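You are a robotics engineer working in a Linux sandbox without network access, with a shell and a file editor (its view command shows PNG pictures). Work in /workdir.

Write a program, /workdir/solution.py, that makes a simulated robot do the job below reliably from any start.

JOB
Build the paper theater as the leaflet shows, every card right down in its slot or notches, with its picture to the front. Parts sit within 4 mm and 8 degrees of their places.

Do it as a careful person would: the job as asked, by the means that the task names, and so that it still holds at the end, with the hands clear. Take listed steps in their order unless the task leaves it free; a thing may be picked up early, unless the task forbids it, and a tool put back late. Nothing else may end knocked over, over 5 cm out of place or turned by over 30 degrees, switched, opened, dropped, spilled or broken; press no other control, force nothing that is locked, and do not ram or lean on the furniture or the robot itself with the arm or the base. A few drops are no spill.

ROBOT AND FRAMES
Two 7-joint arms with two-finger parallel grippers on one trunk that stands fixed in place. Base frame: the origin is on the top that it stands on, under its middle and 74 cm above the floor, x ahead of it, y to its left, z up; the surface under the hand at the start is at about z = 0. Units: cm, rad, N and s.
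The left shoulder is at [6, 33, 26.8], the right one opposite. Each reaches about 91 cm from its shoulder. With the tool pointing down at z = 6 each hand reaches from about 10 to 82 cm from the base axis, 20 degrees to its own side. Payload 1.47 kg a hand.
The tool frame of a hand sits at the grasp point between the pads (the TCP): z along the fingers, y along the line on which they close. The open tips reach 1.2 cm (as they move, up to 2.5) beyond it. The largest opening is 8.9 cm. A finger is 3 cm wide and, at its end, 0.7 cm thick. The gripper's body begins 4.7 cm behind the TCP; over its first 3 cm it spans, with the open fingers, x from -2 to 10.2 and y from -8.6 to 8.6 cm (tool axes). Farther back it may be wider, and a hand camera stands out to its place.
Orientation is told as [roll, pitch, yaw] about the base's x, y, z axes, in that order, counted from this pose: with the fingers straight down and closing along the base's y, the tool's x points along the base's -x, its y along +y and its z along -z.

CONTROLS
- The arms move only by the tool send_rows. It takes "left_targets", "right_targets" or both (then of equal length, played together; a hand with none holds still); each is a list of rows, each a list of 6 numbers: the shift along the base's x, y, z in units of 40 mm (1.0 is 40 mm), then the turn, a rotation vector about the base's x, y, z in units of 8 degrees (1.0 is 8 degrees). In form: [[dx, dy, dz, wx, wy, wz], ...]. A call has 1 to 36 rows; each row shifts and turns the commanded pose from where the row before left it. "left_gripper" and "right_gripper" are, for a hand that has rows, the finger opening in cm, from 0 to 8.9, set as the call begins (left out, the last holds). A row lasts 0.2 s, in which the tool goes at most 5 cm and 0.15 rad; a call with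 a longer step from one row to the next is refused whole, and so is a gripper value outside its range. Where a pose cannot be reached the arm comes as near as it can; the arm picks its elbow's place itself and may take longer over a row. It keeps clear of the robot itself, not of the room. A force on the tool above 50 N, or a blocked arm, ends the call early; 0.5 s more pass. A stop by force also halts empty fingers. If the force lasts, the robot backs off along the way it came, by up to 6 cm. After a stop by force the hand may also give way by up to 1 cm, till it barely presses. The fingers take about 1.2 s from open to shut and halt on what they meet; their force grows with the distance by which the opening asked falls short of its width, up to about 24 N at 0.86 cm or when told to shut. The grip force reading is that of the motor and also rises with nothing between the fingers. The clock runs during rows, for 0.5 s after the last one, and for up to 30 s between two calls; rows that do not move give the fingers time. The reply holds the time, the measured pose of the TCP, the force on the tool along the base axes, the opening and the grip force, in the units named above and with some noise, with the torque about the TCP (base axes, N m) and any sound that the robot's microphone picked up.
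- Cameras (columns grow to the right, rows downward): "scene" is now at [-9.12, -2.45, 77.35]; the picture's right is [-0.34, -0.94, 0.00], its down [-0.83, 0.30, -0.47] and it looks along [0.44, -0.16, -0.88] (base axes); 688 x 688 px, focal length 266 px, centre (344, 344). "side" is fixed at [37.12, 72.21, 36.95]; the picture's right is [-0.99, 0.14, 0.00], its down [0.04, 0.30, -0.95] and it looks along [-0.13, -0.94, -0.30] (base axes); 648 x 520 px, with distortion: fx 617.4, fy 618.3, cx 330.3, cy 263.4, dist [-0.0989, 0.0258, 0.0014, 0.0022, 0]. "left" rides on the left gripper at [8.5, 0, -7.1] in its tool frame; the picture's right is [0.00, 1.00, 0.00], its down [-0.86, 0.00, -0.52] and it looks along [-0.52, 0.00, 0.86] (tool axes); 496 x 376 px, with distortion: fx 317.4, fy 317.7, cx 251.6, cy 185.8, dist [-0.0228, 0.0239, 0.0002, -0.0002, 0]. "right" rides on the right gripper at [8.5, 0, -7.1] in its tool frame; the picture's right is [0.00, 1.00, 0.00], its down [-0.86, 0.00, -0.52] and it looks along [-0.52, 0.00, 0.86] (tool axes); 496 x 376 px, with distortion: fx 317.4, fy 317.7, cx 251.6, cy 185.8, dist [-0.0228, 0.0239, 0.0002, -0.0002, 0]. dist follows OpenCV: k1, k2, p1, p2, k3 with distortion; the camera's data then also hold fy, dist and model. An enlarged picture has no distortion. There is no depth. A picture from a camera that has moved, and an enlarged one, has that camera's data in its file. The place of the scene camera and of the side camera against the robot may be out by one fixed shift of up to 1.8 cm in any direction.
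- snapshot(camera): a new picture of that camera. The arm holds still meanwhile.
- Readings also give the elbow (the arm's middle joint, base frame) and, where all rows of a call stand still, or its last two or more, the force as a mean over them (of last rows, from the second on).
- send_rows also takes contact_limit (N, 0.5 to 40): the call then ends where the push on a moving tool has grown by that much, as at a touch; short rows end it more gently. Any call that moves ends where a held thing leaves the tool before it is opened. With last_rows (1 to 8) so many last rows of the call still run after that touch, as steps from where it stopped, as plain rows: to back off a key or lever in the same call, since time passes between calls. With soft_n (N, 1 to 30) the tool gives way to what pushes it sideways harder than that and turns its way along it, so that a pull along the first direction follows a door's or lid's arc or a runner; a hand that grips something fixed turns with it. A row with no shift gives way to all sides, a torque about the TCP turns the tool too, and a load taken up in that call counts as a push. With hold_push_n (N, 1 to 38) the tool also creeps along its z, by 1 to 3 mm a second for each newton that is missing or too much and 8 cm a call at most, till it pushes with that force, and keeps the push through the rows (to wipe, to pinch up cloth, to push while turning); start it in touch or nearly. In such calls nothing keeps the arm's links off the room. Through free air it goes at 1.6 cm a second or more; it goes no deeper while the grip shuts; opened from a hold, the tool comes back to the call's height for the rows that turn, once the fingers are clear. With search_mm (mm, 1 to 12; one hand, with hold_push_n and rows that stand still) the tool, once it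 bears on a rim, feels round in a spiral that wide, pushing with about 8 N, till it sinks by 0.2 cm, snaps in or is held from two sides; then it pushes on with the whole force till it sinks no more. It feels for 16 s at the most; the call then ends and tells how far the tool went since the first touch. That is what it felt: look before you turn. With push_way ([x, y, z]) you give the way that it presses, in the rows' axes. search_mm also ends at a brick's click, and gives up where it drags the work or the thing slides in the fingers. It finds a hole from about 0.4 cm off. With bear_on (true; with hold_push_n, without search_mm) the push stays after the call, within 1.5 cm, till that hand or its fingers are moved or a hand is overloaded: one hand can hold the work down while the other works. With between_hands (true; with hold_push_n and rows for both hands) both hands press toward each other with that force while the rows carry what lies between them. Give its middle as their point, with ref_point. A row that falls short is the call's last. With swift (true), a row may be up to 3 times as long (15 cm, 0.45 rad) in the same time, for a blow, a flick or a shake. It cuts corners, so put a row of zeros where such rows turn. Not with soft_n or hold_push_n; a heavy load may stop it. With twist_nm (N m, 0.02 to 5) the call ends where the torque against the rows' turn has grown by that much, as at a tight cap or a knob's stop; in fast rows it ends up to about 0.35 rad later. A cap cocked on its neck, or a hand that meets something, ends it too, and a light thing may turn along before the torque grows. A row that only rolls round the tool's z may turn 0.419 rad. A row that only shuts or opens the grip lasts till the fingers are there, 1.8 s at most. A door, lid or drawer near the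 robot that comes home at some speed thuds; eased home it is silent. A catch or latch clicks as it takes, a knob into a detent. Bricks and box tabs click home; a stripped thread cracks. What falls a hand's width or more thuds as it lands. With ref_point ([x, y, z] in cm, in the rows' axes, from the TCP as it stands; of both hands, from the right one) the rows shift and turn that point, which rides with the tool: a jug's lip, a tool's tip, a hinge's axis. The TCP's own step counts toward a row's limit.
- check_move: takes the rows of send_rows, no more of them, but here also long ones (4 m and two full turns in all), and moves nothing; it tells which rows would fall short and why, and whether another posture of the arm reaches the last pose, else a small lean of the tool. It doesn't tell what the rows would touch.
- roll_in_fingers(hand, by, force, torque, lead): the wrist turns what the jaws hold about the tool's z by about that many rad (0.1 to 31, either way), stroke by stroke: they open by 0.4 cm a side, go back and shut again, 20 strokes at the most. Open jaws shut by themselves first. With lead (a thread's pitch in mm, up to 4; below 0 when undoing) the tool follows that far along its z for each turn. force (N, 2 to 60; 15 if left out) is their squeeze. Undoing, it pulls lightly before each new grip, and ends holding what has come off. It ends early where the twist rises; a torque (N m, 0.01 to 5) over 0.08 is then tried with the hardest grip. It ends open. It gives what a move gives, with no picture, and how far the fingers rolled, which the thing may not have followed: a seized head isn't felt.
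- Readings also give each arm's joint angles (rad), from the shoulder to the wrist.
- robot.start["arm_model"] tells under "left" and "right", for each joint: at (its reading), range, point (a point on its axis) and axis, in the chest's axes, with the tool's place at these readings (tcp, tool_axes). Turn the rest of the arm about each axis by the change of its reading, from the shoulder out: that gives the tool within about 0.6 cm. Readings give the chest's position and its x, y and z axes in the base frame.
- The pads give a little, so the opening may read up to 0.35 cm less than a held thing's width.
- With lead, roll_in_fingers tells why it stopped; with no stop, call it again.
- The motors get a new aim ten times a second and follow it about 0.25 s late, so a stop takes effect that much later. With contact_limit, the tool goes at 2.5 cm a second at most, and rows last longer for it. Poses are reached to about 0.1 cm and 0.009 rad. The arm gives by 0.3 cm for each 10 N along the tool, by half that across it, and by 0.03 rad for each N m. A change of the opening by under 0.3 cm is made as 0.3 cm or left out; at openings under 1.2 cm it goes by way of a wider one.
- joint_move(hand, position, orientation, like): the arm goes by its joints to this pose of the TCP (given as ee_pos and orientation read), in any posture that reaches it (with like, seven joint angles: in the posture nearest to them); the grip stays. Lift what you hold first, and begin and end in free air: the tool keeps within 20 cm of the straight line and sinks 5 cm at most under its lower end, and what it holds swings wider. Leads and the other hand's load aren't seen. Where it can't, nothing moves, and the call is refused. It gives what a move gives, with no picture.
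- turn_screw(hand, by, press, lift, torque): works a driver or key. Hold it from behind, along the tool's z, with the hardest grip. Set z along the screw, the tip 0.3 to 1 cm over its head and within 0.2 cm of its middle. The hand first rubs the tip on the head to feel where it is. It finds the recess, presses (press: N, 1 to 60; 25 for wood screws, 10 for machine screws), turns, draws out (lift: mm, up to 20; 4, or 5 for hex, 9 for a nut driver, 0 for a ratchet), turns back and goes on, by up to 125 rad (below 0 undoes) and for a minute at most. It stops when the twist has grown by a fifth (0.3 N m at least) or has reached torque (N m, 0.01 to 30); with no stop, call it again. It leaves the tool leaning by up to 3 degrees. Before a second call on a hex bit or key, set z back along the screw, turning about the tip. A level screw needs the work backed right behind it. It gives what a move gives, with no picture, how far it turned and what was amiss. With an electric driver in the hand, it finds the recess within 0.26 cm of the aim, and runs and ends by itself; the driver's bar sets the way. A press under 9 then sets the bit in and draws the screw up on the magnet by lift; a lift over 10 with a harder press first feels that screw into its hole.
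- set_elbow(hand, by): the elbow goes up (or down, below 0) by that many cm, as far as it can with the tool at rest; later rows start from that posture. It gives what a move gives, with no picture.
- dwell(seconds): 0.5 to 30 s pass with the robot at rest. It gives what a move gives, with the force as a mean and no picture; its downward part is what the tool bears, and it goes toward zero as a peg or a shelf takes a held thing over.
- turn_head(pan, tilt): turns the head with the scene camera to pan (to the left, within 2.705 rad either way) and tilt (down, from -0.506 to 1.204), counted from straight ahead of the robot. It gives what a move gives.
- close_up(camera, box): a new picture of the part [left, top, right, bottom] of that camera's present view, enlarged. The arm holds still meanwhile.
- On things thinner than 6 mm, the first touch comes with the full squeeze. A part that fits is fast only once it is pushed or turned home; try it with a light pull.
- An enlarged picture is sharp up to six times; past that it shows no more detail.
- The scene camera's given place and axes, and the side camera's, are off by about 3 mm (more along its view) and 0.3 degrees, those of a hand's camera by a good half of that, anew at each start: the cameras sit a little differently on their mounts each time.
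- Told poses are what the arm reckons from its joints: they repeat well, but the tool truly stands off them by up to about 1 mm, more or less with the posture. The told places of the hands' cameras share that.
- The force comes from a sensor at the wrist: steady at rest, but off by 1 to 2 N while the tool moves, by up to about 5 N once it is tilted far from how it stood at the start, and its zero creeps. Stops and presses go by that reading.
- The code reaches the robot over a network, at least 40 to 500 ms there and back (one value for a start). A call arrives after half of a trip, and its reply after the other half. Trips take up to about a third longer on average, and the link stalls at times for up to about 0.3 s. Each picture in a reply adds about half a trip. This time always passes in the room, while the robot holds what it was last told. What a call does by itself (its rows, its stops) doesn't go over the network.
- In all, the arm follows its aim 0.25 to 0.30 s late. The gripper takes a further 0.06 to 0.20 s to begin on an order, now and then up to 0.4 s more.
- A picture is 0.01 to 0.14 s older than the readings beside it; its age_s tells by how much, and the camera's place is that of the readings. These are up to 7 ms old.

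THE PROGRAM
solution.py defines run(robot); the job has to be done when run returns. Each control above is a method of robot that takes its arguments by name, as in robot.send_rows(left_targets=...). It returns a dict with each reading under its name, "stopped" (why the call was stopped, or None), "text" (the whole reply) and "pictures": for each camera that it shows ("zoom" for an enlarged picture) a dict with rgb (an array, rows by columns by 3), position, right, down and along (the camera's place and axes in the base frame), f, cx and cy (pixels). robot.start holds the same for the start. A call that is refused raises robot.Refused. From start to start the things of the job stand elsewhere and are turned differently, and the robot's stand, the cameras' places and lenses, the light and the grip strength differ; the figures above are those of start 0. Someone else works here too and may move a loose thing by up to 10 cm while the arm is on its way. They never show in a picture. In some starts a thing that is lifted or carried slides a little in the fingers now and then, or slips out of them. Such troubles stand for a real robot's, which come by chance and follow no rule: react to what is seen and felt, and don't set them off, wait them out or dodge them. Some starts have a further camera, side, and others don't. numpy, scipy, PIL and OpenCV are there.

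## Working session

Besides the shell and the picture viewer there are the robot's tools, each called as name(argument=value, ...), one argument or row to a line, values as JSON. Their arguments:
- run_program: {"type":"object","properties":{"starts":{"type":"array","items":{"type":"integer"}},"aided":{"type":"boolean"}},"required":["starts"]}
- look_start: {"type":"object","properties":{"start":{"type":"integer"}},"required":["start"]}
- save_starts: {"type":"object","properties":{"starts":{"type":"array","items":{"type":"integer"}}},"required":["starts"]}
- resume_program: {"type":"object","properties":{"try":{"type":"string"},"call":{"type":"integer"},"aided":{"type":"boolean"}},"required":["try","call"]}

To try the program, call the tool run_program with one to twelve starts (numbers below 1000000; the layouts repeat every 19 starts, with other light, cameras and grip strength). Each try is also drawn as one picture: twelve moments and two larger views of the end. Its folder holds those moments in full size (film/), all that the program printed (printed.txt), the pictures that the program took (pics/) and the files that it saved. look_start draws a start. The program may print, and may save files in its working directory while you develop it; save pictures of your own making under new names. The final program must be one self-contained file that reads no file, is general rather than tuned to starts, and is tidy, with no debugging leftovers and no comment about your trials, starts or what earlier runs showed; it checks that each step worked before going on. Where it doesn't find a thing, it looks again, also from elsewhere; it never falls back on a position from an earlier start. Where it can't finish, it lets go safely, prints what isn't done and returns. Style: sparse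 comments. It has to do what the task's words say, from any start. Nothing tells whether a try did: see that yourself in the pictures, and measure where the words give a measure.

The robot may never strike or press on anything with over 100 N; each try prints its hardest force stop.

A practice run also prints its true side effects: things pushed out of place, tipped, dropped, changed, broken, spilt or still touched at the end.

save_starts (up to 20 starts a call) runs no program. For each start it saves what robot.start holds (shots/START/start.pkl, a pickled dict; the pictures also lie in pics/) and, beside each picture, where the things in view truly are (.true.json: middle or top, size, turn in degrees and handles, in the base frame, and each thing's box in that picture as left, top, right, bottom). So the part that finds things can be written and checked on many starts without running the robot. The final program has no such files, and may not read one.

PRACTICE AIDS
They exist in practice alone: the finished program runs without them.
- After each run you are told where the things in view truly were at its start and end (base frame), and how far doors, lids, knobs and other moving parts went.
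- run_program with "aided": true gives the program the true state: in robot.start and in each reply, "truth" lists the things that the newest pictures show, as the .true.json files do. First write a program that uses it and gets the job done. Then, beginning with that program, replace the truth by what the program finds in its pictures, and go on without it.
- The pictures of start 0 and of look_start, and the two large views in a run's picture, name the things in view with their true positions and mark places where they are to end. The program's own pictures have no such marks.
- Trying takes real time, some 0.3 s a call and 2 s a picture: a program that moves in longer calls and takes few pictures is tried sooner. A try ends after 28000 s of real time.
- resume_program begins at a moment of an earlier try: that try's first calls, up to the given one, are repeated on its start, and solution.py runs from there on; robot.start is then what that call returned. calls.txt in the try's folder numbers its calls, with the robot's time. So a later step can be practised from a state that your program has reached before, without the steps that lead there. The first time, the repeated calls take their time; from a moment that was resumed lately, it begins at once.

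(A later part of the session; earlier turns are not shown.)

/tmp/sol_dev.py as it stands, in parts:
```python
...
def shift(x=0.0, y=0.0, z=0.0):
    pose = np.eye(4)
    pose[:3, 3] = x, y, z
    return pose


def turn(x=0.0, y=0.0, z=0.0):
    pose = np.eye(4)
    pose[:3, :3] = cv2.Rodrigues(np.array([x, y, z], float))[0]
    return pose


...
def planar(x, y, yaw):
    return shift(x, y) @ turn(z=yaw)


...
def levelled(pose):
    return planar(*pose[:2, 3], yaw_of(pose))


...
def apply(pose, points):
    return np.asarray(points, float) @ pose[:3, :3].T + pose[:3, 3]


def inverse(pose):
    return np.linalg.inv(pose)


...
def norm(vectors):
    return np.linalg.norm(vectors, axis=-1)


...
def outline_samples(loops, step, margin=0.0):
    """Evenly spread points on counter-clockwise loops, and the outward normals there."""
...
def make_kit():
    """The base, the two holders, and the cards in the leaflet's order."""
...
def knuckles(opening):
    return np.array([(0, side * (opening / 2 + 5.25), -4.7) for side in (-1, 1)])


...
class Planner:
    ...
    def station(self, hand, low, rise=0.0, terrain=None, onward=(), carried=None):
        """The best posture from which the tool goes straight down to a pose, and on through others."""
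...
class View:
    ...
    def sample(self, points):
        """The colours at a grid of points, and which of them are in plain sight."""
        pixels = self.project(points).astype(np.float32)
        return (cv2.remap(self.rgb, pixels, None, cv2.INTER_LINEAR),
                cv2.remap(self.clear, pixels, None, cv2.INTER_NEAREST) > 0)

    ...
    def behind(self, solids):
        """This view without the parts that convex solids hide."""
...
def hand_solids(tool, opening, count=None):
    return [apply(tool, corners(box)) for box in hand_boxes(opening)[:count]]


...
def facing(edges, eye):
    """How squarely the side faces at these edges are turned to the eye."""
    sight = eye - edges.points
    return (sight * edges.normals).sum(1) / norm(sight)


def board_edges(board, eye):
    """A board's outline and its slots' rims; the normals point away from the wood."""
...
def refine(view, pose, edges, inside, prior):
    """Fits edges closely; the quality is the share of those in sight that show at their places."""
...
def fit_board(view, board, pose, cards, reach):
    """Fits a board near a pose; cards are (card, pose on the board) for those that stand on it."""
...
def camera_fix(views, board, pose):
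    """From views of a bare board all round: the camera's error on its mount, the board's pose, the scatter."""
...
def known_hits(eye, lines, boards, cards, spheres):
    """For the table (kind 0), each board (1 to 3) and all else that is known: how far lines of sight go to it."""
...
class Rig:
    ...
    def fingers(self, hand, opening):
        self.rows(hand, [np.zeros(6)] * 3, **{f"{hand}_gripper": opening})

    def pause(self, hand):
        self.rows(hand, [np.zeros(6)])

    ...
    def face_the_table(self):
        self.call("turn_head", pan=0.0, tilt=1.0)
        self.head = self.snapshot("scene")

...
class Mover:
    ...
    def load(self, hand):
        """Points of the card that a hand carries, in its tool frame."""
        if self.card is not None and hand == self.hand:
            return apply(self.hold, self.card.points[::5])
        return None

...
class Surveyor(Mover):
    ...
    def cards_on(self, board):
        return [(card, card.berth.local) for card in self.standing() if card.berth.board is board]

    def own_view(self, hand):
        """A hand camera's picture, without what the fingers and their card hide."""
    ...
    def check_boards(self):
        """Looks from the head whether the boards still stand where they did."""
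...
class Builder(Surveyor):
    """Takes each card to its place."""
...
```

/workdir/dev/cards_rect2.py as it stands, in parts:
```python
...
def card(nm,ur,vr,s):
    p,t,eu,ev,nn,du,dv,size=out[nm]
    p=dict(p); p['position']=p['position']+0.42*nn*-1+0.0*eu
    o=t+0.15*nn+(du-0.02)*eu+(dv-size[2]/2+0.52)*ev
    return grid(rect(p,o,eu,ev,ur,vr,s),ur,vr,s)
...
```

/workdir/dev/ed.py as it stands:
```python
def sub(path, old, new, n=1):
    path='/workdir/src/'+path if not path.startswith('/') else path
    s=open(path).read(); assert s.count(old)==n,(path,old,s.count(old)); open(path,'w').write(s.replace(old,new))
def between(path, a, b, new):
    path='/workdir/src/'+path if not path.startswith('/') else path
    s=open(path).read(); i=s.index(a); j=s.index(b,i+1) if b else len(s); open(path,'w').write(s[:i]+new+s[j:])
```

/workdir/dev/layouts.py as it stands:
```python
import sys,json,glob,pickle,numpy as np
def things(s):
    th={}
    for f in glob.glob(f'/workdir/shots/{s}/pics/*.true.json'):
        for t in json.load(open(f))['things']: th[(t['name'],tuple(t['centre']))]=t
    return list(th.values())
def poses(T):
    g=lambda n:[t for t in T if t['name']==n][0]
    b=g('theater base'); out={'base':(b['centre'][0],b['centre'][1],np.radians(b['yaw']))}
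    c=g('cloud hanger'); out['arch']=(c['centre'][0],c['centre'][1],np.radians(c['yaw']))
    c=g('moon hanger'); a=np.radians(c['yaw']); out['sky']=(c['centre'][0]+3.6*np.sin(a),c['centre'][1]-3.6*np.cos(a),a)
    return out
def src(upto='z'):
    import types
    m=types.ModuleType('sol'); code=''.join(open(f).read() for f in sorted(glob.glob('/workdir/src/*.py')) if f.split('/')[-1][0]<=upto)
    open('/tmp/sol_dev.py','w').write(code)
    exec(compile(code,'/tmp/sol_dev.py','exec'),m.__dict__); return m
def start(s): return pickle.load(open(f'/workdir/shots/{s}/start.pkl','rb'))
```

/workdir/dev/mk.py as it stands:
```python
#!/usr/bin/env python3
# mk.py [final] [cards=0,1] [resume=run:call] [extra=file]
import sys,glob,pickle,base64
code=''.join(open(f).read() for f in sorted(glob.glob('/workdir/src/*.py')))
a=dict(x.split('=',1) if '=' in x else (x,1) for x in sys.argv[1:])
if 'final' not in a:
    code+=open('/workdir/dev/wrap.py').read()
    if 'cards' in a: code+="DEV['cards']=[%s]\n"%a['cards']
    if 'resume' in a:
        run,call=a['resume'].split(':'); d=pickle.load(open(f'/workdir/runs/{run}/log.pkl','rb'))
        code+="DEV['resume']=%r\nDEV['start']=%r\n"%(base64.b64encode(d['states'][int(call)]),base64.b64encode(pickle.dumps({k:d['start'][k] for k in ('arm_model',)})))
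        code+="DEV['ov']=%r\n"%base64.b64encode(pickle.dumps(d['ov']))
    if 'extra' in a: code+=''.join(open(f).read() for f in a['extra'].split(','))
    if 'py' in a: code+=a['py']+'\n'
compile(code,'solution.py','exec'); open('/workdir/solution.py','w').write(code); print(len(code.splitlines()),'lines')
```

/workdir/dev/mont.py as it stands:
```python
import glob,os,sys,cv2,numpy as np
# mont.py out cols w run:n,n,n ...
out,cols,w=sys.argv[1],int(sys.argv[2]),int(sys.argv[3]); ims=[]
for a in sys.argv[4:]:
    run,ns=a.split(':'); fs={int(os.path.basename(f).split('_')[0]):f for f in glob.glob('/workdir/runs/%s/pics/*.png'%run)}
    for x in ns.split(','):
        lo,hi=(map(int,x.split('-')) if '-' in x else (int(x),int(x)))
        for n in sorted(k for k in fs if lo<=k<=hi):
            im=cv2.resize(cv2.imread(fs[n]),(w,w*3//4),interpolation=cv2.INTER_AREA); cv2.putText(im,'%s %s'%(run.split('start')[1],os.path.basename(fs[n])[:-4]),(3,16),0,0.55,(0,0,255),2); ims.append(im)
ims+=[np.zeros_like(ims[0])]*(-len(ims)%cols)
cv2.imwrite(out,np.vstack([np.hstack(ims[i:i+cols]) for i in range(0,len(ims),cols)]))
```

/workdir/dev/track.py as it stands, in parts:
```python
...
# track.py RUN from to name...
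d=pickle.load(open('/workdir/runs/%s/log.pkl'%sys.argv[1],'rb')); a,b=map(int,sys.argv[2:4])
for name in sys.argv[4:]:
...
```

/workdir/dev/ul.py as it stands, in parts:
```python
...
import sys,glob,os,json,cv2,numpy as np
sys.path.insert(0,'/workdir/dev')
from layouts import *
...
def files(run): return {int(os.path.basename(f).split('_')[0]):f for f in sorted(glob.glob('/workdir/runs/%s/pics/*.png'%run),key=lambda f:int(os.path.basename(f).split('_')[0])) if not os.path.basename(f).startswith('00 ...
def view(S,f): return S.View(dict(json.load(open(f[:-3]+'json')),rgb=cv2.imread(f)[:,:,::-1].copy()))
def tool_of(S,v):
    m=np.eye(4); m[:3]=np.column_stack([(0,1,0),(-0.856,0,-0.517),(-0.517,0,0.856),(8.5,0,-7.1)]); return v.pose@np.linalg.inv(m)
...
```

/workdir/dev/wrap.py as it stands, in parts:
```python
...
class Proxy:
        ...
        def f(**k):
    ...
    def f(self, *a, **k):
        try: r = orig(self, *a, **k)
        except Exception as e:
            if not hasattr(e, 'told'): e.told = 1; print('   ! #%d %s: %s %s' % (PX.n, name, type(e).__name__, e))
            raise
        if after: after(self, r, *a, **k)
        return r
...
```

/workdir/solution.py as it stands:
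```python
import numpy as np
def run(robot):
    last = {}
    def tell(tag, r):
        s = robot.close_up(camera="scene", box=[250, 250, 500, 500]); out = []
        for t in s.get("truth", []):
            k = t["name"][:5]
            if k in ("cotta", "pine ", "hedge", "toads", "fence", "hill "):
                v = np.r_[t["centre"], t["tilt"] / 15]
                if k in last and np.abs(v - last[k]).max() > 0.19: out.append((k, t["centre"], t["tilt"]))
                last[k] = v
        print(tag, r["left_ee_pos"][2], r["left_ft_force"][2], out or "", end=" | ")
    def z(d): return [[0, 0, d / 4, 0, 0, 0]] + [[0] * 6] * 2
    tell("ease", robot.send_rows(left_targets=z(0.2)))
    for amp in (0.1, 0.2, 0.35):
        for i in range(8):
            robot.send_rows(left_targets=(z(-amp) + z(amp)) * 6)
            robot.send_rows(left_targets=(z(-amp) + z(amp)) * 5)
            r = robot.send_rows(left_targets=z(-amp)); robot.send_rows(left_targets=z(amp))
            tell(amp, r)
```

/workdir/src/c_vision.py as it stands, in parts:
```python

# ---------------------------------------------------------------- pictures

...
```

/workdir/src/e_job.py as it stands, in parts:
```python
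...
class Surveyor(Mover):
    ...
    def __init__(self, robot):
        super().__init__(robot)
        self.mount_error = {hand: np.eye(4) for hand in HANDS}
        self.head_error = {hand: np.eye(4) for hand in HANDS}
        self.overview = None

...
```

```bash
cd /workdir; export OMP_NUM_THREADS=1; cat > dev/fake.py <<'E'
# fake.py RUN start basex basey baseyaw call:ncards ...   (rebuilds log.pkl for an unaided run)
import sys; sys.path.insert(0,'/workdir/dev')
from ul import *
S=src(); run,s=sys.argv[1:3]; end=S.planar(float(sys.argv[3]),float(sys.argv[4]),np.radians(float(sys.argv[5])))
base,hs,cards=S.make_kit(); P=poses(things(s)); F=files(run); ns=sorted(F)
base.pose=S.planar(*P['base']); hs[0].pose=S.planar(*P['sky']); hs[1].pose=S.planar(*P['arch']); mount={}; head={}
for hand in S.HANDS:
    k=[n for n in ns if hand in F[n]][:4]; vs=[view(S,F[n]) for n in k]; vs=[v.behind(S.hand_solids(tool_of(S,v),8.8,14)) for v in vs]
    mount[hand],fit=S.camera_fix(vs,base,base.pose); base.pose=fit.pose
    v=view(S,F[ns[ns.index(k[-1])+1]]); f=S.fit_board(v,base,base.pose,[],3)
    for _ in range(3): f=S.refine(v,f.pose,S.board_edges(base,v.eye(f.pose)),S.WOOD,(1,1,1,1e-3,1e-3,0.01))
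    head[hand]=base.pose@S.inverse(f.pose); print(hand,fit[1:],f[1:],mount[hand][:3,3],head[hand][:3,3])
z=ns[ns.index(k[-1])+4]; print('overview',F[z]); v=view(S,F[z]); v.pose=head['left']@v.pose
ov=dict(view={k:x for k,x in v.__dict__.items() if k not in('rgb','clear')},jpg=cv2.imencode('.jpg',v.rgb.astype(np.uint8),[1,93])[1],boards=[x.pose for x in (base,*hs)],joints={h:S.PARKED for h in S.HANDS})
hv=view(S,F[ns[0]]); states={}
for a in sys.argv[6:]:
    call,n=map(int,a.split(':'))
    states[call]=pickle.dumps(dict(boards=dict(base=end,sky=hs[0].pose,arch=hs[1].pose),cards=[(0,True,True) if i<n else (len(c.seats),False,True) for i,c in enumerate(cards)],mount=mount,head=head,trail=[],cur=min(n,11),origin=None,headview={k:(x if k not in('rgb','clear') else None) for k,x in hv.__dict__.items()}))
pickle.dump(dict(log=[],states=states,ov=ov,fits=[],start={k:x for k,x in start(s).items() if k!='pictures'}),open('runs/%s/log.pkl'%run,'wb'))
E
python3 dev/fake.py 047_start92 92 27.6 -7.1 -175.6 339:10 381:12; python3 dev/fake.py 047_start101 101 27.4 -11.1 -1 736:10 780:12
cat > dev/x_top.py <<'E'

def _build(self):
    self.rig.face_the_table(); self.check_boards()
    for hand in ('right',):
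        self.rig.fingers(hand, WIDE_OPEN)
        for u, v, yaw in ((0, -6, 90), (0, -3, 90), (0, -9, 90), (4, -6, 90), (-4, -6, 90), (0, 0, 90), (0, 3, 90), (0, -6, 180), (4, -3, 180), (0, -6, 0), (0, -6, 270)):
            pose = self.base.pose @ shift(u, v, 22) @ turn(z=deg(yaw)) @ TOOL_DOWN @ shift(-8.5)
            st = self.planner.station(hand, pose, carried=knuckles(WIDE_OPEN)); print(u, v, yaw, '%.1f' % st.cost)
            if st.cost < 10:
                self.go(hand, st); self.rig.pause(hand); view = self.own_view(hand)
                fit_board(view, self.base, self.base.pose, self.cards_on(self.base), 0)
Builder.build = _build
E
python3 dev/mk.py resume=047_start92:381 extra=dev/x_top.py
```

```text
left (np.float64(0.998286203941731), np.int64(1165)) (np.float64(1.0), np.int64(313)) [ 0.126  0.072 -0.077] [ 0.129  0.27  -0.748]
right (np.float64(0.999137187230371), np.int64(1158)) (np.float64(0.984375), np.int64(310)) [ 0.071  0.053 -0.169] [-0.003  0.323 -0.74 ]
overview /workdir/runs/047_start92/pics/054_zoom.png
left (np.float64(0.9991386735572783), np.int64(1160)) (np.float64(1.0), np.int64(320)) [-0.196 -0.084 -0.418] [-0.542 -0.522 -0.717]
right (np.float64(0.997457627118644), np.int64(1177)) (np.float64(0.96875), np.int64(318)) [ 0.103  0.208 -0.13 ] [-0.527 -0.719 -0.811]
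overview /workdir/runs/047_start101/pics/055_zoom.png
2699 lines
```

resume_program(
  try="047_start92",
  call=381,
  aided=true,
)

```text
start 92: the program ran to its end; ended at 827 s after 41 calls; force stops 0; side effects: none; picture: runs/061_start92/film.png
truly, at the start (base frame, cm): theater base middle [27.5, -7.1, 1.1], turned -176.0 degrees; night sky card middle [43.4, -30.4, 7.5], turned -81.0 degrees; hill card middle [30.6, 22.1, 4.3], turned -103.0 degrees; pine tree card middle [36.8, -36.7, 5.2], turned -81.0 degrees; cottage card middle [22.7, 19.8, 4.4], turned -103.0 degrees; hedgehog card middle [35.3, -27.3, 3.2], turned -81.0 degrees; toadstool card middle [24.7, 28.6, 3.6], turned -103.0 degrees; fence card middle [28.9, -32.7, 2.4], turned -81.0 degrees; stage arch middle [34.4, 21.3, 7.5], turned -103.0 degrees; notched rail middle [20.1, 24.5, 2.2], turned -103.0 degrees; notched rail middle [32.5, -32.1, 2.2], turned -81.0 degrees; moon hanger middle [39.6, -31.0, 4.0], turned -81.0 degrees; cloud hanger middle [27.1, 22.9, 3.3], turned -103.0 degrees; card holder middle [27.1, 22.9, 0.9], turned -103.0 degrees; mini mister middle [38.3, 43.5, 4.1], turned -90.0 degrees; leaflet middle [61.4, -9.3, 13.3], turned -89.0 degrees
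truly, at the end (base frame, cm): theater base middle [27.6, -7.1, 1.1], turned -176.0 degrees; night sky card middle [28.1, -13.1, 7.7], turned -176.0 degrees; hill card middle [27.9, -10.7, 4.5], turned -176.0 degrees; pine tree card middle [32.3, -7.9, 5.4], turned -176.0 degrees; cottage card middle [23.8, -8.6, 4.9], turned -176.0 degrees; hedgehog card middle [28.8, -5.8, 3.4], turned -175.0 degrees; toadstool card middle [21.9, -6.3, 3.8], turned -176.0 degrees; fence card middle [27.4, -3.5, 2.6], turned -175.0 degrees; stage arch middle [27.2, -1.1, 7.7], turned -176.0 degrees; notched rail middle [35.6, -6.5, 14.2], turned -86.0 degrees; notched rail middle [19.7, -7.7, 14.2], turned -86.0 degrees; moon hanger middle [27.9, -9.5, 12.8], turned -176.0 degrees; cloud hanger middle [27.5, -4.7, 13.5], turned -176.0 degrees; dauber cap middle [24.3, 57.5, 1.0], turned 90.0 degrees; dauber cap middle [24.3, 50.5, 1.0], turned 90.0 degrees; heart page middle [13.8, -75.3, 1.5], turned -88.0 degrees
TRUTH bad=1: night -0.04 0.02 0.00 y-0 t0 | hill -0.02 0.01 END t827 calls 41 pics 14 cpu 2
```

```bash
cd /workdir; cat runs/060_start92/log.txt | cut -c1-300; python3 dev/mont.py /tmp/m.png 4 496 060_start92:3-999
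```

```text
cat: runs/060_start92/log.txt: No such file or directory
Traceback (most recent call last):
  File "/workdir/dev/mont.py", line 10, in <module>
    ims+=[np.zeros_like(ims[0])]*(-len(ims)%cols)
                        ~~~^^^
IndexError: list index out of range
```

View /tmp/m.png

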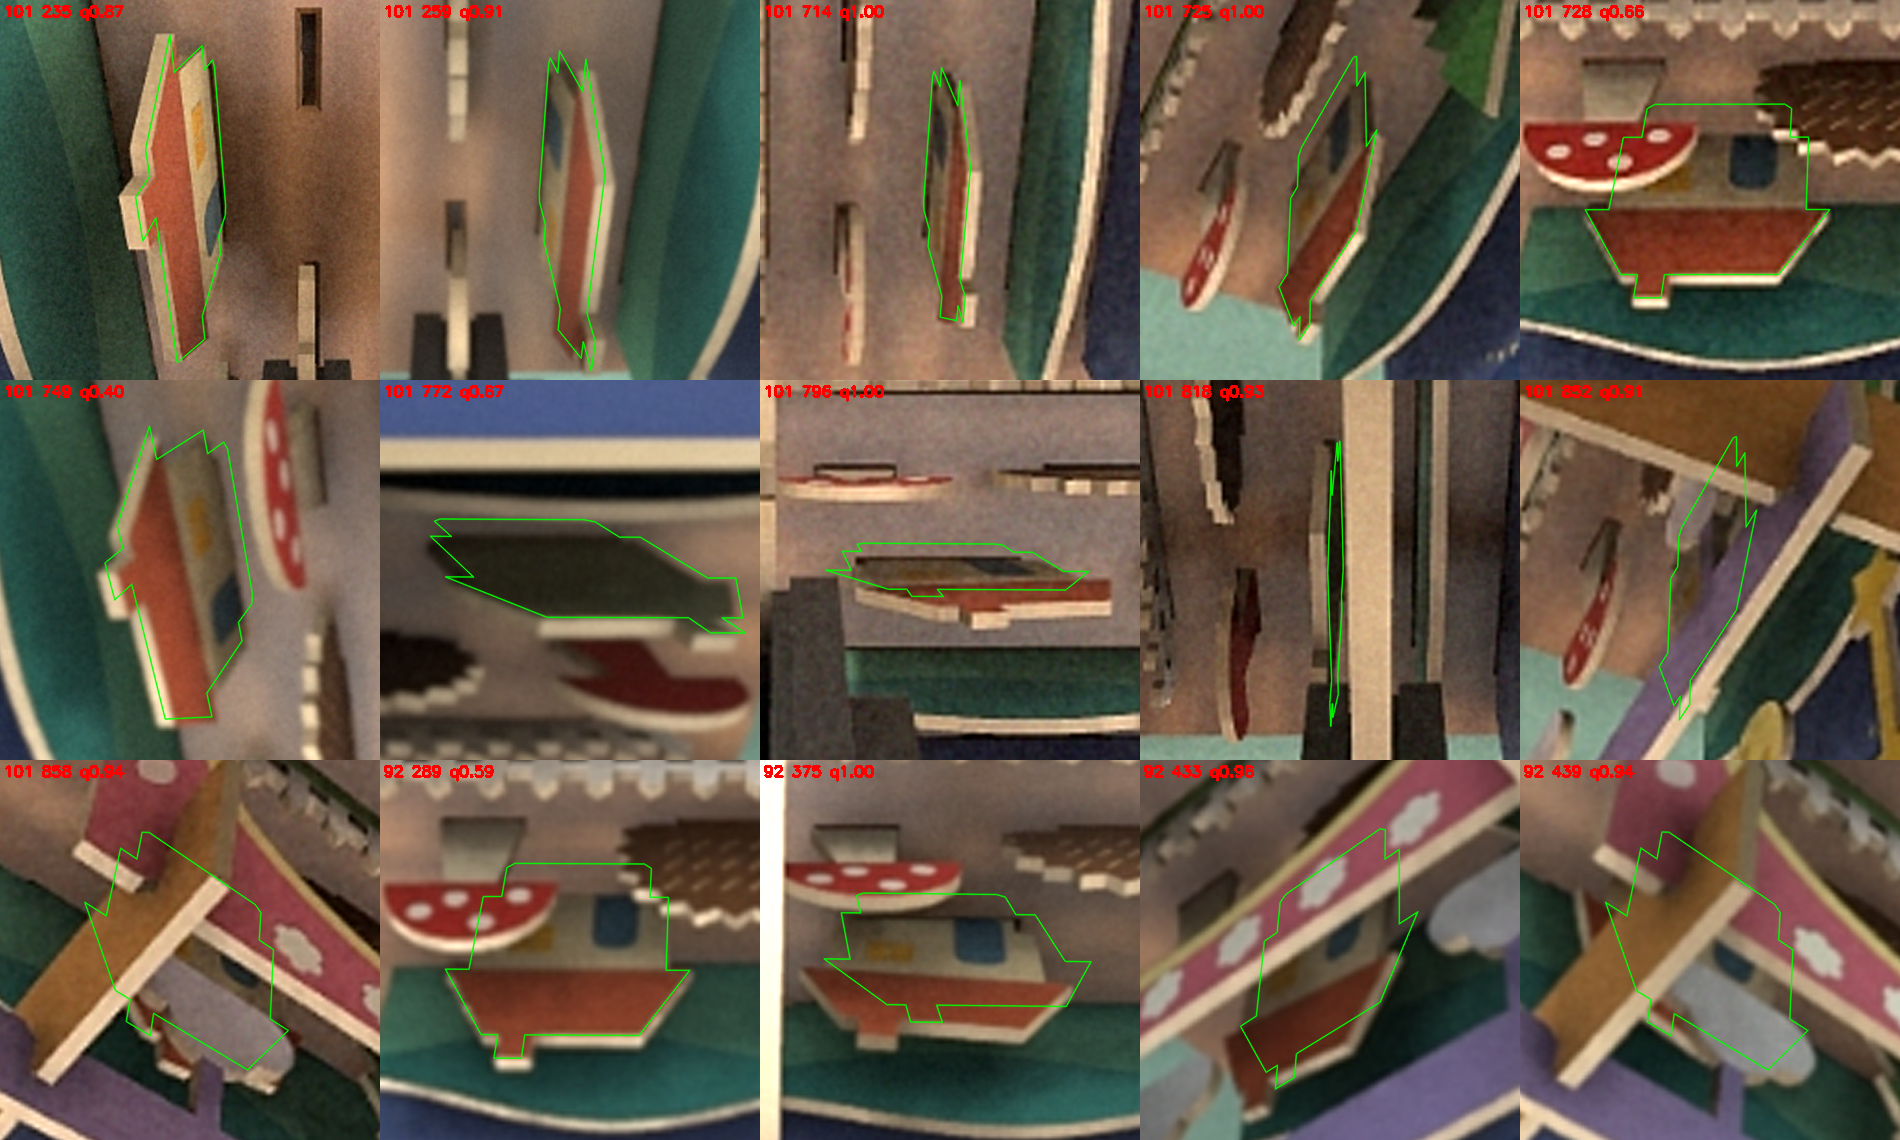

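```bash
cd /workdir; cat runs/061_start92/log.txt | cut -c1-400; python3 dev/mont.py /tmp/m.png 4 496 061_start92:4-999
```

```text
0 -6 90 0.0
0 -3 90 0.0
0 -9 90 0.0
4 -6 90 0.0
-4 -6 90 0.0
0 0 90 0.0
0 3 90 0.0
0 -6 180 0.0
4 -3 180 0.0
0 -6 0 0.0
0 -6 270 0.0
TRUTH bad=1: night -0.04 0.02 0.00 y-0 t0 | hill -0.02 0.01 0.05 y-0 t0 | pine -0.02 -0.04 0.05 y-0 t0 | BAD cottage 0.50 0.00 0.35 y-0 t9 | hedgehog -0.10 -0.00 -0.00 y1 t0 | toadstool 0.02 -0.03 -0.04 y-0 t1 | fence -0.08 -0.00 0.05 y1 t0 | stage -0.06 -0.01 0.00 y-0 t0 | left -0.02 0.02 0.00 y-0 t3 | right -0.08 -0.01 0.00 y-0 t0 | moon -0.11 0.02 0.00 y-0 t0 | cloud -0.08 -0.00 0.05 y-0 t0
END t827 calls 41 pics 14 cpu 2
```

View /tmp/m.png

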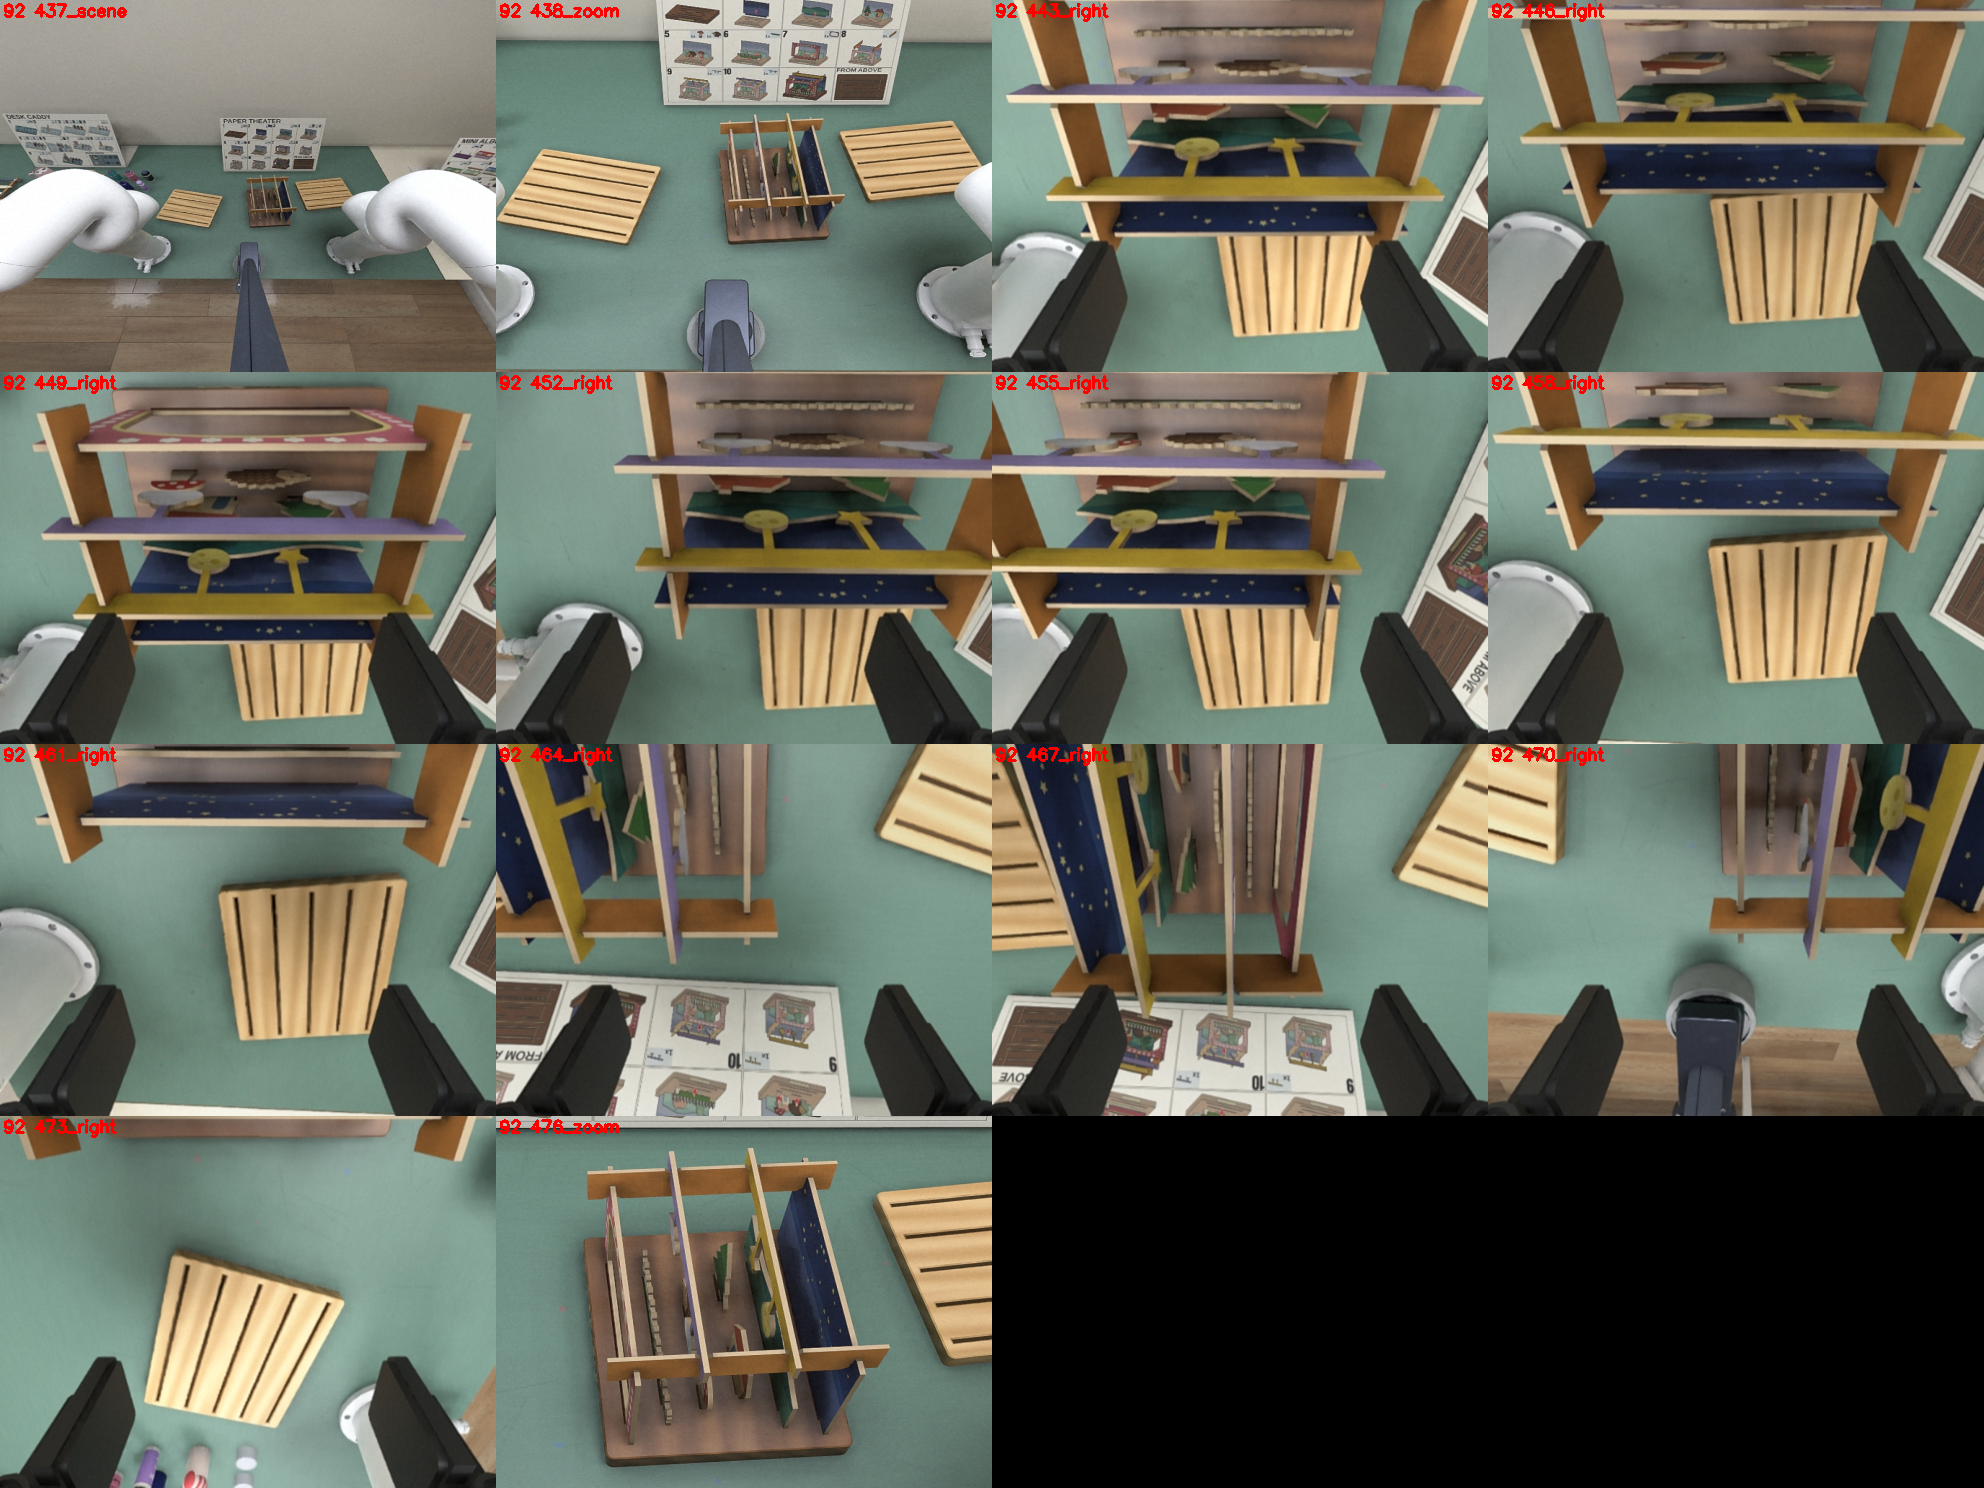

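```bash
cd /workdir; export OMP_NUM_THREADS=1; cat > dev/t_cock.py <<'E'
import sys; sys.path.insert(0,'/workdir/dev')
from ul import *
import ul
S=src(); base,hs,cards=S.make_kit()
from types import SimpleNamespace
def rim_marks(view, card, pose, others):
    eye = view.pose[:3, 3]
    rim = S.Edges(*map(S.upright, S.outline_samples(card.loops[:1], 0.2, 0.05)))
    points = rim.points[(S.facing(rim, view.eye(card.berth.pose)) > FACE) & (rim.points[:, 2] > max(LOW * card.height, 3.3))]
    if not len(points): return []
    sight = S.apply(pose, points) - eye
    lines = (sight / S.norm(sight)[:, None])[None]
    reach = np.min([reach for _, reach in S.known_hits(eye, lines, [], others, S.MAST_SPHERES)], 0)
    lean = round(0.5 * card.height) if card.berth.is_slot else 4
    colours, clear = view.sample(S.apply(pose, points[:, None] + np.arange(-9 - lean, 10 + lean)[:, None] * (0, 0.05, 0)))
    pale = np.log(colours @ S.PALE + 15)[clear.all(1) & (reach[0] > S.norm(sight))]
    marks = pale[:, 9:-9] - np.minimum(pale[:, :-18], pale[:, 18:]) > 0.15
    return list(max(marks.T, key=np.sum))
FACE,LOW=0.4,0.6
def hyps(c):
    sh=np.abs(c.loops[0][np.isclose(c.loops[0][:,1],1.5),0]).max(); a=min(0.25,0.7/(sh+c.half_foot))
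    return [np.eye(4)]+[S.shift(s*sh,0,1.5)@S.turn(y=s*a)@S.shift(-s*sh,0,-1.5) for s in (-1,1)]+[S.shift(z=0.7)]
def logged(run):
    d=pickle.load(open('runs/%s/log.pkl'%run,'rb')); F=list(files(run).values())
    for f in d['fits']:
        if f[0]=='board' and f[2]=='base' and 'zoom' not in F[f[1]-1]:
            v=view(S,F[f[1]-1]); v.pose=f[3]; v.clear=np.unpackbits(f[-1])[:v.clear.size].reshape(v.clear.shape); yield v,f,F[f[1]-1]
def table(v,k,tag):
    cs=cards[:k]
    for c in cs: c.berth=c.seats[0]
    out=[]
    for c in cs[1:6]:
        M=[rim_marks(v,c,c.berth.pose@h,[o for o in cs if o is not c]) for h in hyps(c)]
        out.append('%s %2d '%(c.name[:3],len(M[0]))+' '.join('%3.0f'%(100*np.mean(m)) if len(m)>3 else '  -' for m in M))
    print(tag,' | '.join(out))
if __name__=='__main__':
    for v,f,name in logged('061_start92'):
        base.pose=S.levelled(f[7][0]); table(v,12,os.path.basename(name)[:3]+' q%.2f'%f[7][1])
    for run,pose,ns in (('047_start101',(27.4,-11.1,-1),((770,8),(772,8),(794,9),(796,9),(852,12),(855,12),(858,12))),('047_start92',(27.6,-7.1,-175.6),((286,7),(289,7),(292,7),(373,9),(375,9),(433,12),(436,12),(439,12)))):
        F=files(run)
        for n,k in ns:
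            v=view(S,F[n]); v=v.behind(S.hand_solids(tool_of(S,v),0.3 if k in(8,9) else 8.8,14))
            f=S.fit_board(v,base,S.planar(*pose[:2],np.radians(pose[2])),[(c,c.seats[0].local) for c in cards[:k]],0.5); base.pose=S.levelled(f.pose); table(v,k,'%d q%.2f'%(n,f.quality))
E
python3 dev/t_cock.py
```

```text
443 q0.88 hil 49 100  98  93  96 | pin 19 100  30  61 100 | cot 23 100 100 100 100 | hed 30 100 100 100 100 | toa  0   -  67   -   -
446 q0.94 hil 47 100  98  98  98 | pin 20 100 100  75 100 | cot 30  77  63  97  77 | hed  0   - 100 100 100 | toa 15  73 100  67 100
449 q0.95 hil 49 100  96  90  96 | pin  0   -   -   -   - | cot  0   -   -   -   - | hed 35 100  94  97 100 | toa  2   -  17   -   -
452 q0.88 hil 49 100  98  98  98 | pin 19 100  60  68 100 | cot 17 100 100 100 100 | hed 35 100  97 100 100 | toa  0   -   -  40   -
455 q0.90 hil 46 100 100  91  98 | pin 18 100  50  55  95 | cot 23 100 100 100 100 | hed 21 100 100 100 100 | toa  7  86 100   - 100
458 q1.00 hil  0   -   -   -   - | pin 20 100  60  90 100 | cot 30  73  50  97  70 | hed  0   -   -   -   - | toa  0   -   -   -   -
461 q1.00 hil  0   -   -   -   - | pin  0   -   -   -   - | cot  0   -   -   -   - | hed  0   -   -   -   - | toa  0   -   -   -   -
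464 q1.00 hil 27 100  96 100  96 | pin 19 100  35  63 100 | cot  0   -   -   -   - | hed 20 100 100 100 100 | toa  0   -   -   -   -
467 q0.95 hil 29 100  97 100  97 | pin 20 100  90 100 100 | cot 12 100 100 100 100 | hed  8 100 100 100 100 | toa  1   -  80   -   -
470 q0.88 hil 21 100 100  95  95 | pin  0   -   -   -   - | cot 23 100 100 100  96 | hed  8 100 100  91 100 | toa  0   -  50   -   -
473 q0.60 hil  0   -   -   -   - | pin  0   -   -   -   - | cot  0   -   -   -   - | hed  0   -   -   -   - | toa  0   -   -   -   -
770 q1.00 hil 80  94  90  91  90 | pin 20 100  15  65 100 | cot 33 100  94  82  91 | hed 30 100  97  89  91 | toa 19  95  68  63  84
772 q0.67 hil 29 100 100  91  94 | pin 20 100  25  45 100 | cot 33 100 100  79  97 | hed 25 100 100  86  96 | toa 17  94  71  65  82
794 q1.00 hil 59  98  98  98  98 | pin 20 100  55 100 100 | cot 19  79  93  93 100 | hed 35 100  94  97  91 | toa 18  89  61  67  94
796 q1.00 hil 60  98  98  98  97 | pin 20 100  55 100 100 | cot 22  95 100  88 100 | hed 35  94  94  94  91 | toa 17  94  65  65  88
852 q0.92 hil 30 100  93  46  36 | pin  8 100  47   - 100 | cot  0   -   -   -   - | hed  8  88 100  33  60 | toa 17  94  94  67  81
855 q0.95 hil 39 100  44  57  37 | pin  3   -   -  60  33 | cot  0   -   -   -  75 | hed 24 100  75  62  57 | toa  0   -   -   -   -
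858 q0.98 hil  2   -   -   -   - | pin 17 100  20  25 100 | cot  3   -   -  75   - | hed  0   -   -   -   - | toa  0   -   -   -   -
286 q1.00 hil 72 100  81  79  40 | pin 20 100  50  30  95 | cot 33 100  76  73  91 | hed 35  97 100  89  74 | toa 17 100  82  53  71
289 q0.59 hil 70 100  65  79   8 | pin 20 100  45  35  40 | cot 17 100  76  65   6 | hed 35 100  71  74  37 | toa 14 100  43  71  57
292 q1.00 hil 71 100  86  92  17 | pin 20 100  25  30 100 | cot 30  97  80  47  93 | hed 29 100  93  83  66 | toa 16 100  62  56  69
373 q1.00 hil 80  94  89  94  92 | pin 20 100  70  55 100 | cot 30  77  90 100  73 | hed 35 100  97 100  94 | toa 17  88  71  53  88
375 q1.00 hil 77  95  90  91  86 | pin 20 100  35  35  95 | cot 30  63  87 100  70 | hed 35 100  97 100 100 | toa 16 100  81  62 100
433 q0.98 hil  2   - 100   -   - | pin  0   -  29   -   - | cot 30  63  58  97  81 | hed  0   -   -   -   - | toa  0   -   -   -   -
436 q0.94 hil 39 100  71  77  10 | pin  4 100   -  50  89 | cot  0   -   -   -  62 | hed 24 100  94  71  71 | toa  0   -   -   -   -
439 q0.94 hil  3   -   - 100   - | pin 17 100  20  19 100 | cot  2   -   - 100   - | hed  0   -   -   -   - | toa  0   -   -   -   -
```

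```bash
cd /workdir; export OMP_NUM_THREADS=1; cat > dev/t_cock2.py <<'E'
import sys; sys.path.insert(0,'/workdir/dev')
from t_cock import *
P=dict(face=0.25,low=0.45,w=6,sc=0.3); P.update({a.split('=')[0]:eval(a.split('=')[1]) for a in sys.argv[1:] if '=' in a})
def rim_scores(view, card, poses, others):
    eye = view.pose[:3, 3]
    rim = S.Edges(*map(S.upright, S.outline_samples(card.loops[:1], 0.2, 0.05)))
    points = rim.points[(S.facing(rim, view.eye(card.berth.pose)) > P['face']) & (rim.points[:, 2] > max(P['low'] * card.height, 3))]
    if not len(points): return np.zeros(len(poses)),np.zeros(len(poses))
    pts=np.array([S.apply(p,points) for p in poses]); sight=pts-eye
    reach = np.min([r for _, r in S.known_hits(eye, sight/S.norm(sight)[...,None], [], others, S.MAST_SPHERES)], 0)
    lean = round(0.5 * card.height); w=P['w']
    colours, clear = view.sample(pts.reshape(-1,1,3)+np.arange(-w-lean,w+1+lean)[:,None]*0.05*card.berth.pose[:3,1])
    seen=clear.all(1).reshape(reach.shape)&(reach>S.norm(sight))
    pale = S.gaussian_filter1d(np.log(colours @ S.PALE + 15),1.5,axis=1).reshape(*reach.shape,-1)
    ridge=np.tanh(np.maximum(pale[...,w:-w]-np.maximum(pale[...,:-2*w],pale[...,2*w:]),0)/P['sc'])
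    return (ridge*seen[...,None]).sum(1).max(1), seen.sum(1)
def table(views,tag):
    out={}
    for v,pose,k in views:
        base.pose=pose; cs=cards[:k]
        for c in cs: c.berth=c.seats[0]
        for c in cs[1:6]:
            H=[c.berth.pose@S.shift(du)@h for h in hyps(c) for du in (-.15,0,.15)]
            out[c]=out.get(c,0)+np.array(rim_scores(v,c,H,[o for o in cs if o is not c]))
    print('%-12s'%tag,' | '.join('%s %3d '%(c.name[:3],n[1])+' '.join('%2.0f'%x for x in 100*(s/(n+5)).reshape(-1,3).max(1)) for c,(s,n) in out.items()))
if __name__=='__main__':
    V={int(os.path.basename(name)[:3]):(v,S.levelled(f[7][0]),12) for v,f,name in logged('061_start92')}
    for run,pose,ns in (('047_start101',(27.4,-11.1,-1),((770,8),(772,8),(794,9),(796,9),(852,12),(855,12),(858,12))),('047_start92',(27.6,-7.1,-175.6),((286,7),(289,7),(292,7),(373,9),(375,9),(433,12),(436,12),(439,12)))):
        F=files(run)
        for n,k in ns:
            v=view(S,F[n]); v=v.behind(S.hand_solids(tool_of(S,v),0.3 if k in(8,9) else 8.8,14))
            f=S.fit_board(v,base,S.planar(*pose[:2],np.radians(pose[2])),[(c,c.seats[0].local) for c in cards[:k]],0.5); V[n]=(v,S.levelled(f.pose),k)
    for ns in ((443,),(446,),(452,),(455,),(458,),(470,),(770,),(772,),(794,),(796,),(373,),(375,),(286,289,292),(433,436,439),(852,855,858)): table([V[n] for n in ns],str(ns[0])+'+'*(len(ns)-1))
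E
python3 dev/t_cock2.py
```

```text
443          hil  49 84 72 48 72 | pin  21 54  4  2 40 | cot  23 36 23 69 30 | hed  30 64 61 57 63 | toa   0  3  7  0  0
446          hil  47 78 76 55 78 | pin  37 53 28 12 53 | cot  30 43 26 65 42 | hed   0  0 43 39 44 | toa  16 30 29 28 26
452          hil  49 86 66 59 65 | pin  19 63  8  3 51 | cot  31 24 23 61 17 | hed  35 71 60 67 65 | toa   0  0  0  0  0
455          hil  46 83 74 49 68 | pin  36 67  5  5 50 | cot  26 38 28 68 35 | hed  21 49 47 46 51 | toa  13 10  9 18 13
458          hil   0  0  0  0  0 | pin  37 53 36 33 52 | cot  30 45 33 57 43 | hed   0  0  0  0  0 | toa   0  0  0  0  0
470          hil  21 75 69 71 45 | pin   0  0  0  0  0 | cot  23 32 22 63 29 | hed   8 45 43 42 45 | toa   1 12  6  0  8
770          hil  80 59 53 57 56 | pin  54 33  4  4 32 | cot  38 37 29 24 35 | hed  30 47 46 40 43 | toa  25 44 36 22 28
772          hil  29 64 55 54 48 | pin  37 16  9  3 15 | cot  38 36 30 23 30 | hed  25 60 57 42 30 | toa  23 49 40 20 26
794          hil  59 59 69 67 69 | pin  27 24  7 15 25 | cot  20 30 56 25 49 | hed  35 30 50 41 51 | toa  20  3  8  9 37
796          hil  61 75 71 73 74 | pin  27 28  9 18 28 | cot  22 45 67 31 51 | hed  37 57 60 50 52 | toa  20 39 33 39 50
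373          hil  80 83 45 80 14 | pin  27 69 12 13 66 | cot  30 26 24 61 25 | hed  35 75 60 66 52 | toa  20 52 30 34 22
375          hil  77 86 55 55  5 | pin  27 74  6 17 67 | cot  30 18 18 48 25 | hed  37 72 55 61 38 | toa  20 49 19 23 42
286++        hil 213 92 25 49  0 | pin  81 70 10  7 44 | cot 101 71 25 13 14 | hed 108 64 27 25  6 | toa  71 56 22 19 10
433++        hil  44 86 26 39  0 | pin  30 68  5 13 50 | cot  34 23 17 64 25 | hed  24 53 30 18 14 | toa   6  4  0 10 15
852++        hil  87 86 35 32 15 | pin  42 73  7 18 53 | cot   3 20 28 27  3 | hed  33 61 33 19 21 | toa  27 29 18 21 26
```

```bash
cd /workdir; export OMP_NUM_THREADS=1; python3 - <<'E'
import sys; sys.path.insert(0,'dev')
from ed import *
sub('dev/t_cock2.py',"lean = round(0.5 * card.height); w","lean = 3+round(0.5 * card.height); w") if False else None
s=open('dev/t_cock2.py').read().replace("lean = round(0.5 * card.height); w","lean = 3+round(0.5 * card.height); w"); open('dev/t_cock2.py','w').write(s)
E
cat > dev/t_cock3.py <<'E'
import sys; sys.path.insert(0,'/workdir/dev')
from t_cock2 import *
import time
T={}
for d in sorted(glob.glob('runs/03[89]*')+glob.glob('runs/044*')):
    run=d.split('/')[-1]; G={}
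    for v,f,name in logged(run):
        k=len(f[5])
        if k>=7 and f[7][1]>0.65 and [n for n,_ in f[5]]==[c.name for c in cards[:k]]: G.setdefault(k,[]).append((v,S.levelled(f[7][0]),name))
    for k,vs in G.items():
        if k in(7,12): vs=[x for x in vs if x[0].pose[2,2]>-0.8 or k==12][-3:]
        else: vs=vs[-2:]
        out={}
        for v,pose,name in vs:
            base.pose=pose; cs=cards[:k]
            for c in cs: c.berth=c.seats[0]
            for c in cs[1:6]:
                H=[c.berth.pose@S.shift(du)@h for h in hyps(c) for du in (-.2,0,.2)]
                out[c]=out.get(c,0)+np.array(rim_scores(v,c,H,[o for o in cs if o is not c]))
        for c,(s,n) in out.items():
            sc=100*(s/(n+5)).reshape(-1,3).max(1)
            if n[1]>12: T.setdefault((k,c.name),[]).append((sc[0],sc[0]-max(sc[1:3]),sc[0]-sc[3],int(run.split('start')[1])))
for k in sorted(T):
    a=np.array(T[k]); print(k[0],'%-10s'%k[1],len(a),'seat min %2.0f med %2.0f'%(a[:,0].min(),np.median(a[:,0])),' vs cocked min %3.0f (%d) med %3.0f'%(a[:,1].min(),a[a[:,1].argmin(),3],np.median(a[:,1])),' vs raised min %3.0f (%d) med %3.0f'%(a[:,2].min(),a[a[:,2].argmin(),3],np.median(a[:,2])))
E
time python3 dev/t_cock3.py
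```

```text
7 cottage    20 seat min 47 med 70  vs cocked min  22 (63) med  37  vs raised min  20 (75) med  33
7 hedgehog   20 seat min 52 med 63  vs cocked min  13 (63) med  23  vs raised min  19 (75) med  30
7 hill       20 seat min 80 med 93  vs cocked min  26 (63) med  32  vs raised min  40 (63) med  67
7 pine tree  20 seat min 61 med 72  vs cocked min  35 (63) med  57  vs raised min   7 (63) med  12
7 toadstool  20 seat min 40 med 55  vs cocked min  19 (63) med  31  vs raised min   6 (63) med  23
8 cottage    19 seat min 36 med 50  vs cocked min   2 (73) med   8  vs raised min   1 (62) med   2
8 hedgehog   20 seat min 55 med 69  vs cocked min  -2 (62) med   2  vs raised min  -1 (64) med   0
8 hill       19 seat min 75 med 87  vs cocked min  -1 (70) med   2  vs raised min  -1 (78) med   2
8 pine tree  19 seat min 22 med 49  vs cocked min   4 (73) med  29  vs raised min  -2 (70) med   3
8 toadstool  20 seat min 29 med 57  vs cocked min   3 (73) med  15  vs raised min   0 (71) med   3
9 cottage    20 seat min 58 med 71  vs cocked min   0 (75) med  20  vs raised min  -1 (62) med   0
9 hedgehog   20 seat min 47 med 79  vs cocked min  -4 (75) med   7  vs raised min  -2 (66) med   1
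9 hill       20 seat min 69 med 90  vs cocked min   0 (59) med   1  vs raised min   0 (59) med   2
9 pine tree  20 seat min  8 med 71  vs cocked min -11 (69) med   8  vs raised min  -1 (59) med   2
9 toadstool  19 seat min 54 med 74  vs cocked min  -1 (63) med   9  vs raised min  -2 (71) med   1
10 cottage    8 seat min 13 med 59  vs cocked min  -8 (71) med   0  vs raised min  -4 (73) med   0
10 hedgehog   19 seat min 53 med 77  vs cocked min  -3 (75) med   2  vs raised min  -1 (71) med   1
10 hill       13 seat min 61 med 85  vs cocked min  -3 (59) med  -0  vs raised min  -3 (59) med   1
10 pine tree  8 seat min  2 med 56  vs cocked min  -1 (73) med  19  vs raised min  -3 (76) med   1
10 toadstool  19 seat min 30 med 50  vs cocked min -10 (73) med   9  vs raised min  -6 (73) med   3
11 cottage    19 seat min 31 med 46  vs cocked min -10 (73) med   5  vs raised min -32 (73) med   1
11 hedgehog   11 seat min  5 med 76  vs cocked min -58 (73) med  -0  vs raised min -63 (73) med   1
11 hill       19 seat min 30 med 84  vs cocked min -49 (73) med   2  vs raised min -25 (73) med   4
11 pine tree  18 seat min 17 med 51  vs cocked min -12 (75) med  21  vs raised min  -4 (73) med   0
11 toadstool  9 seat min 16 med 40  vs cocked min  -8 (62) med   7  vs raised min  -5 (62) med   1
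12 cottage    18 seat min 47 med 66  vs cocked min  19 (72) med  28  vs raised min  30 (76) med  43
12 hedgehog   18 seat min 37 med 54  vs cocked min   9 (70) med  18  vs raised min  25 (70) med  41
12 hill       18 seat min 80 med 87  vs cocked min  31 (75) med  37  vs raised min  68 (70) med  85
12 pine tree  18 seat min 64 med 72  vs cocked min  47 (59) med  53  vs raised min  10 (62) med  14
real	0m22.662s
user	0m20.974s
sys	0m0.808s
```

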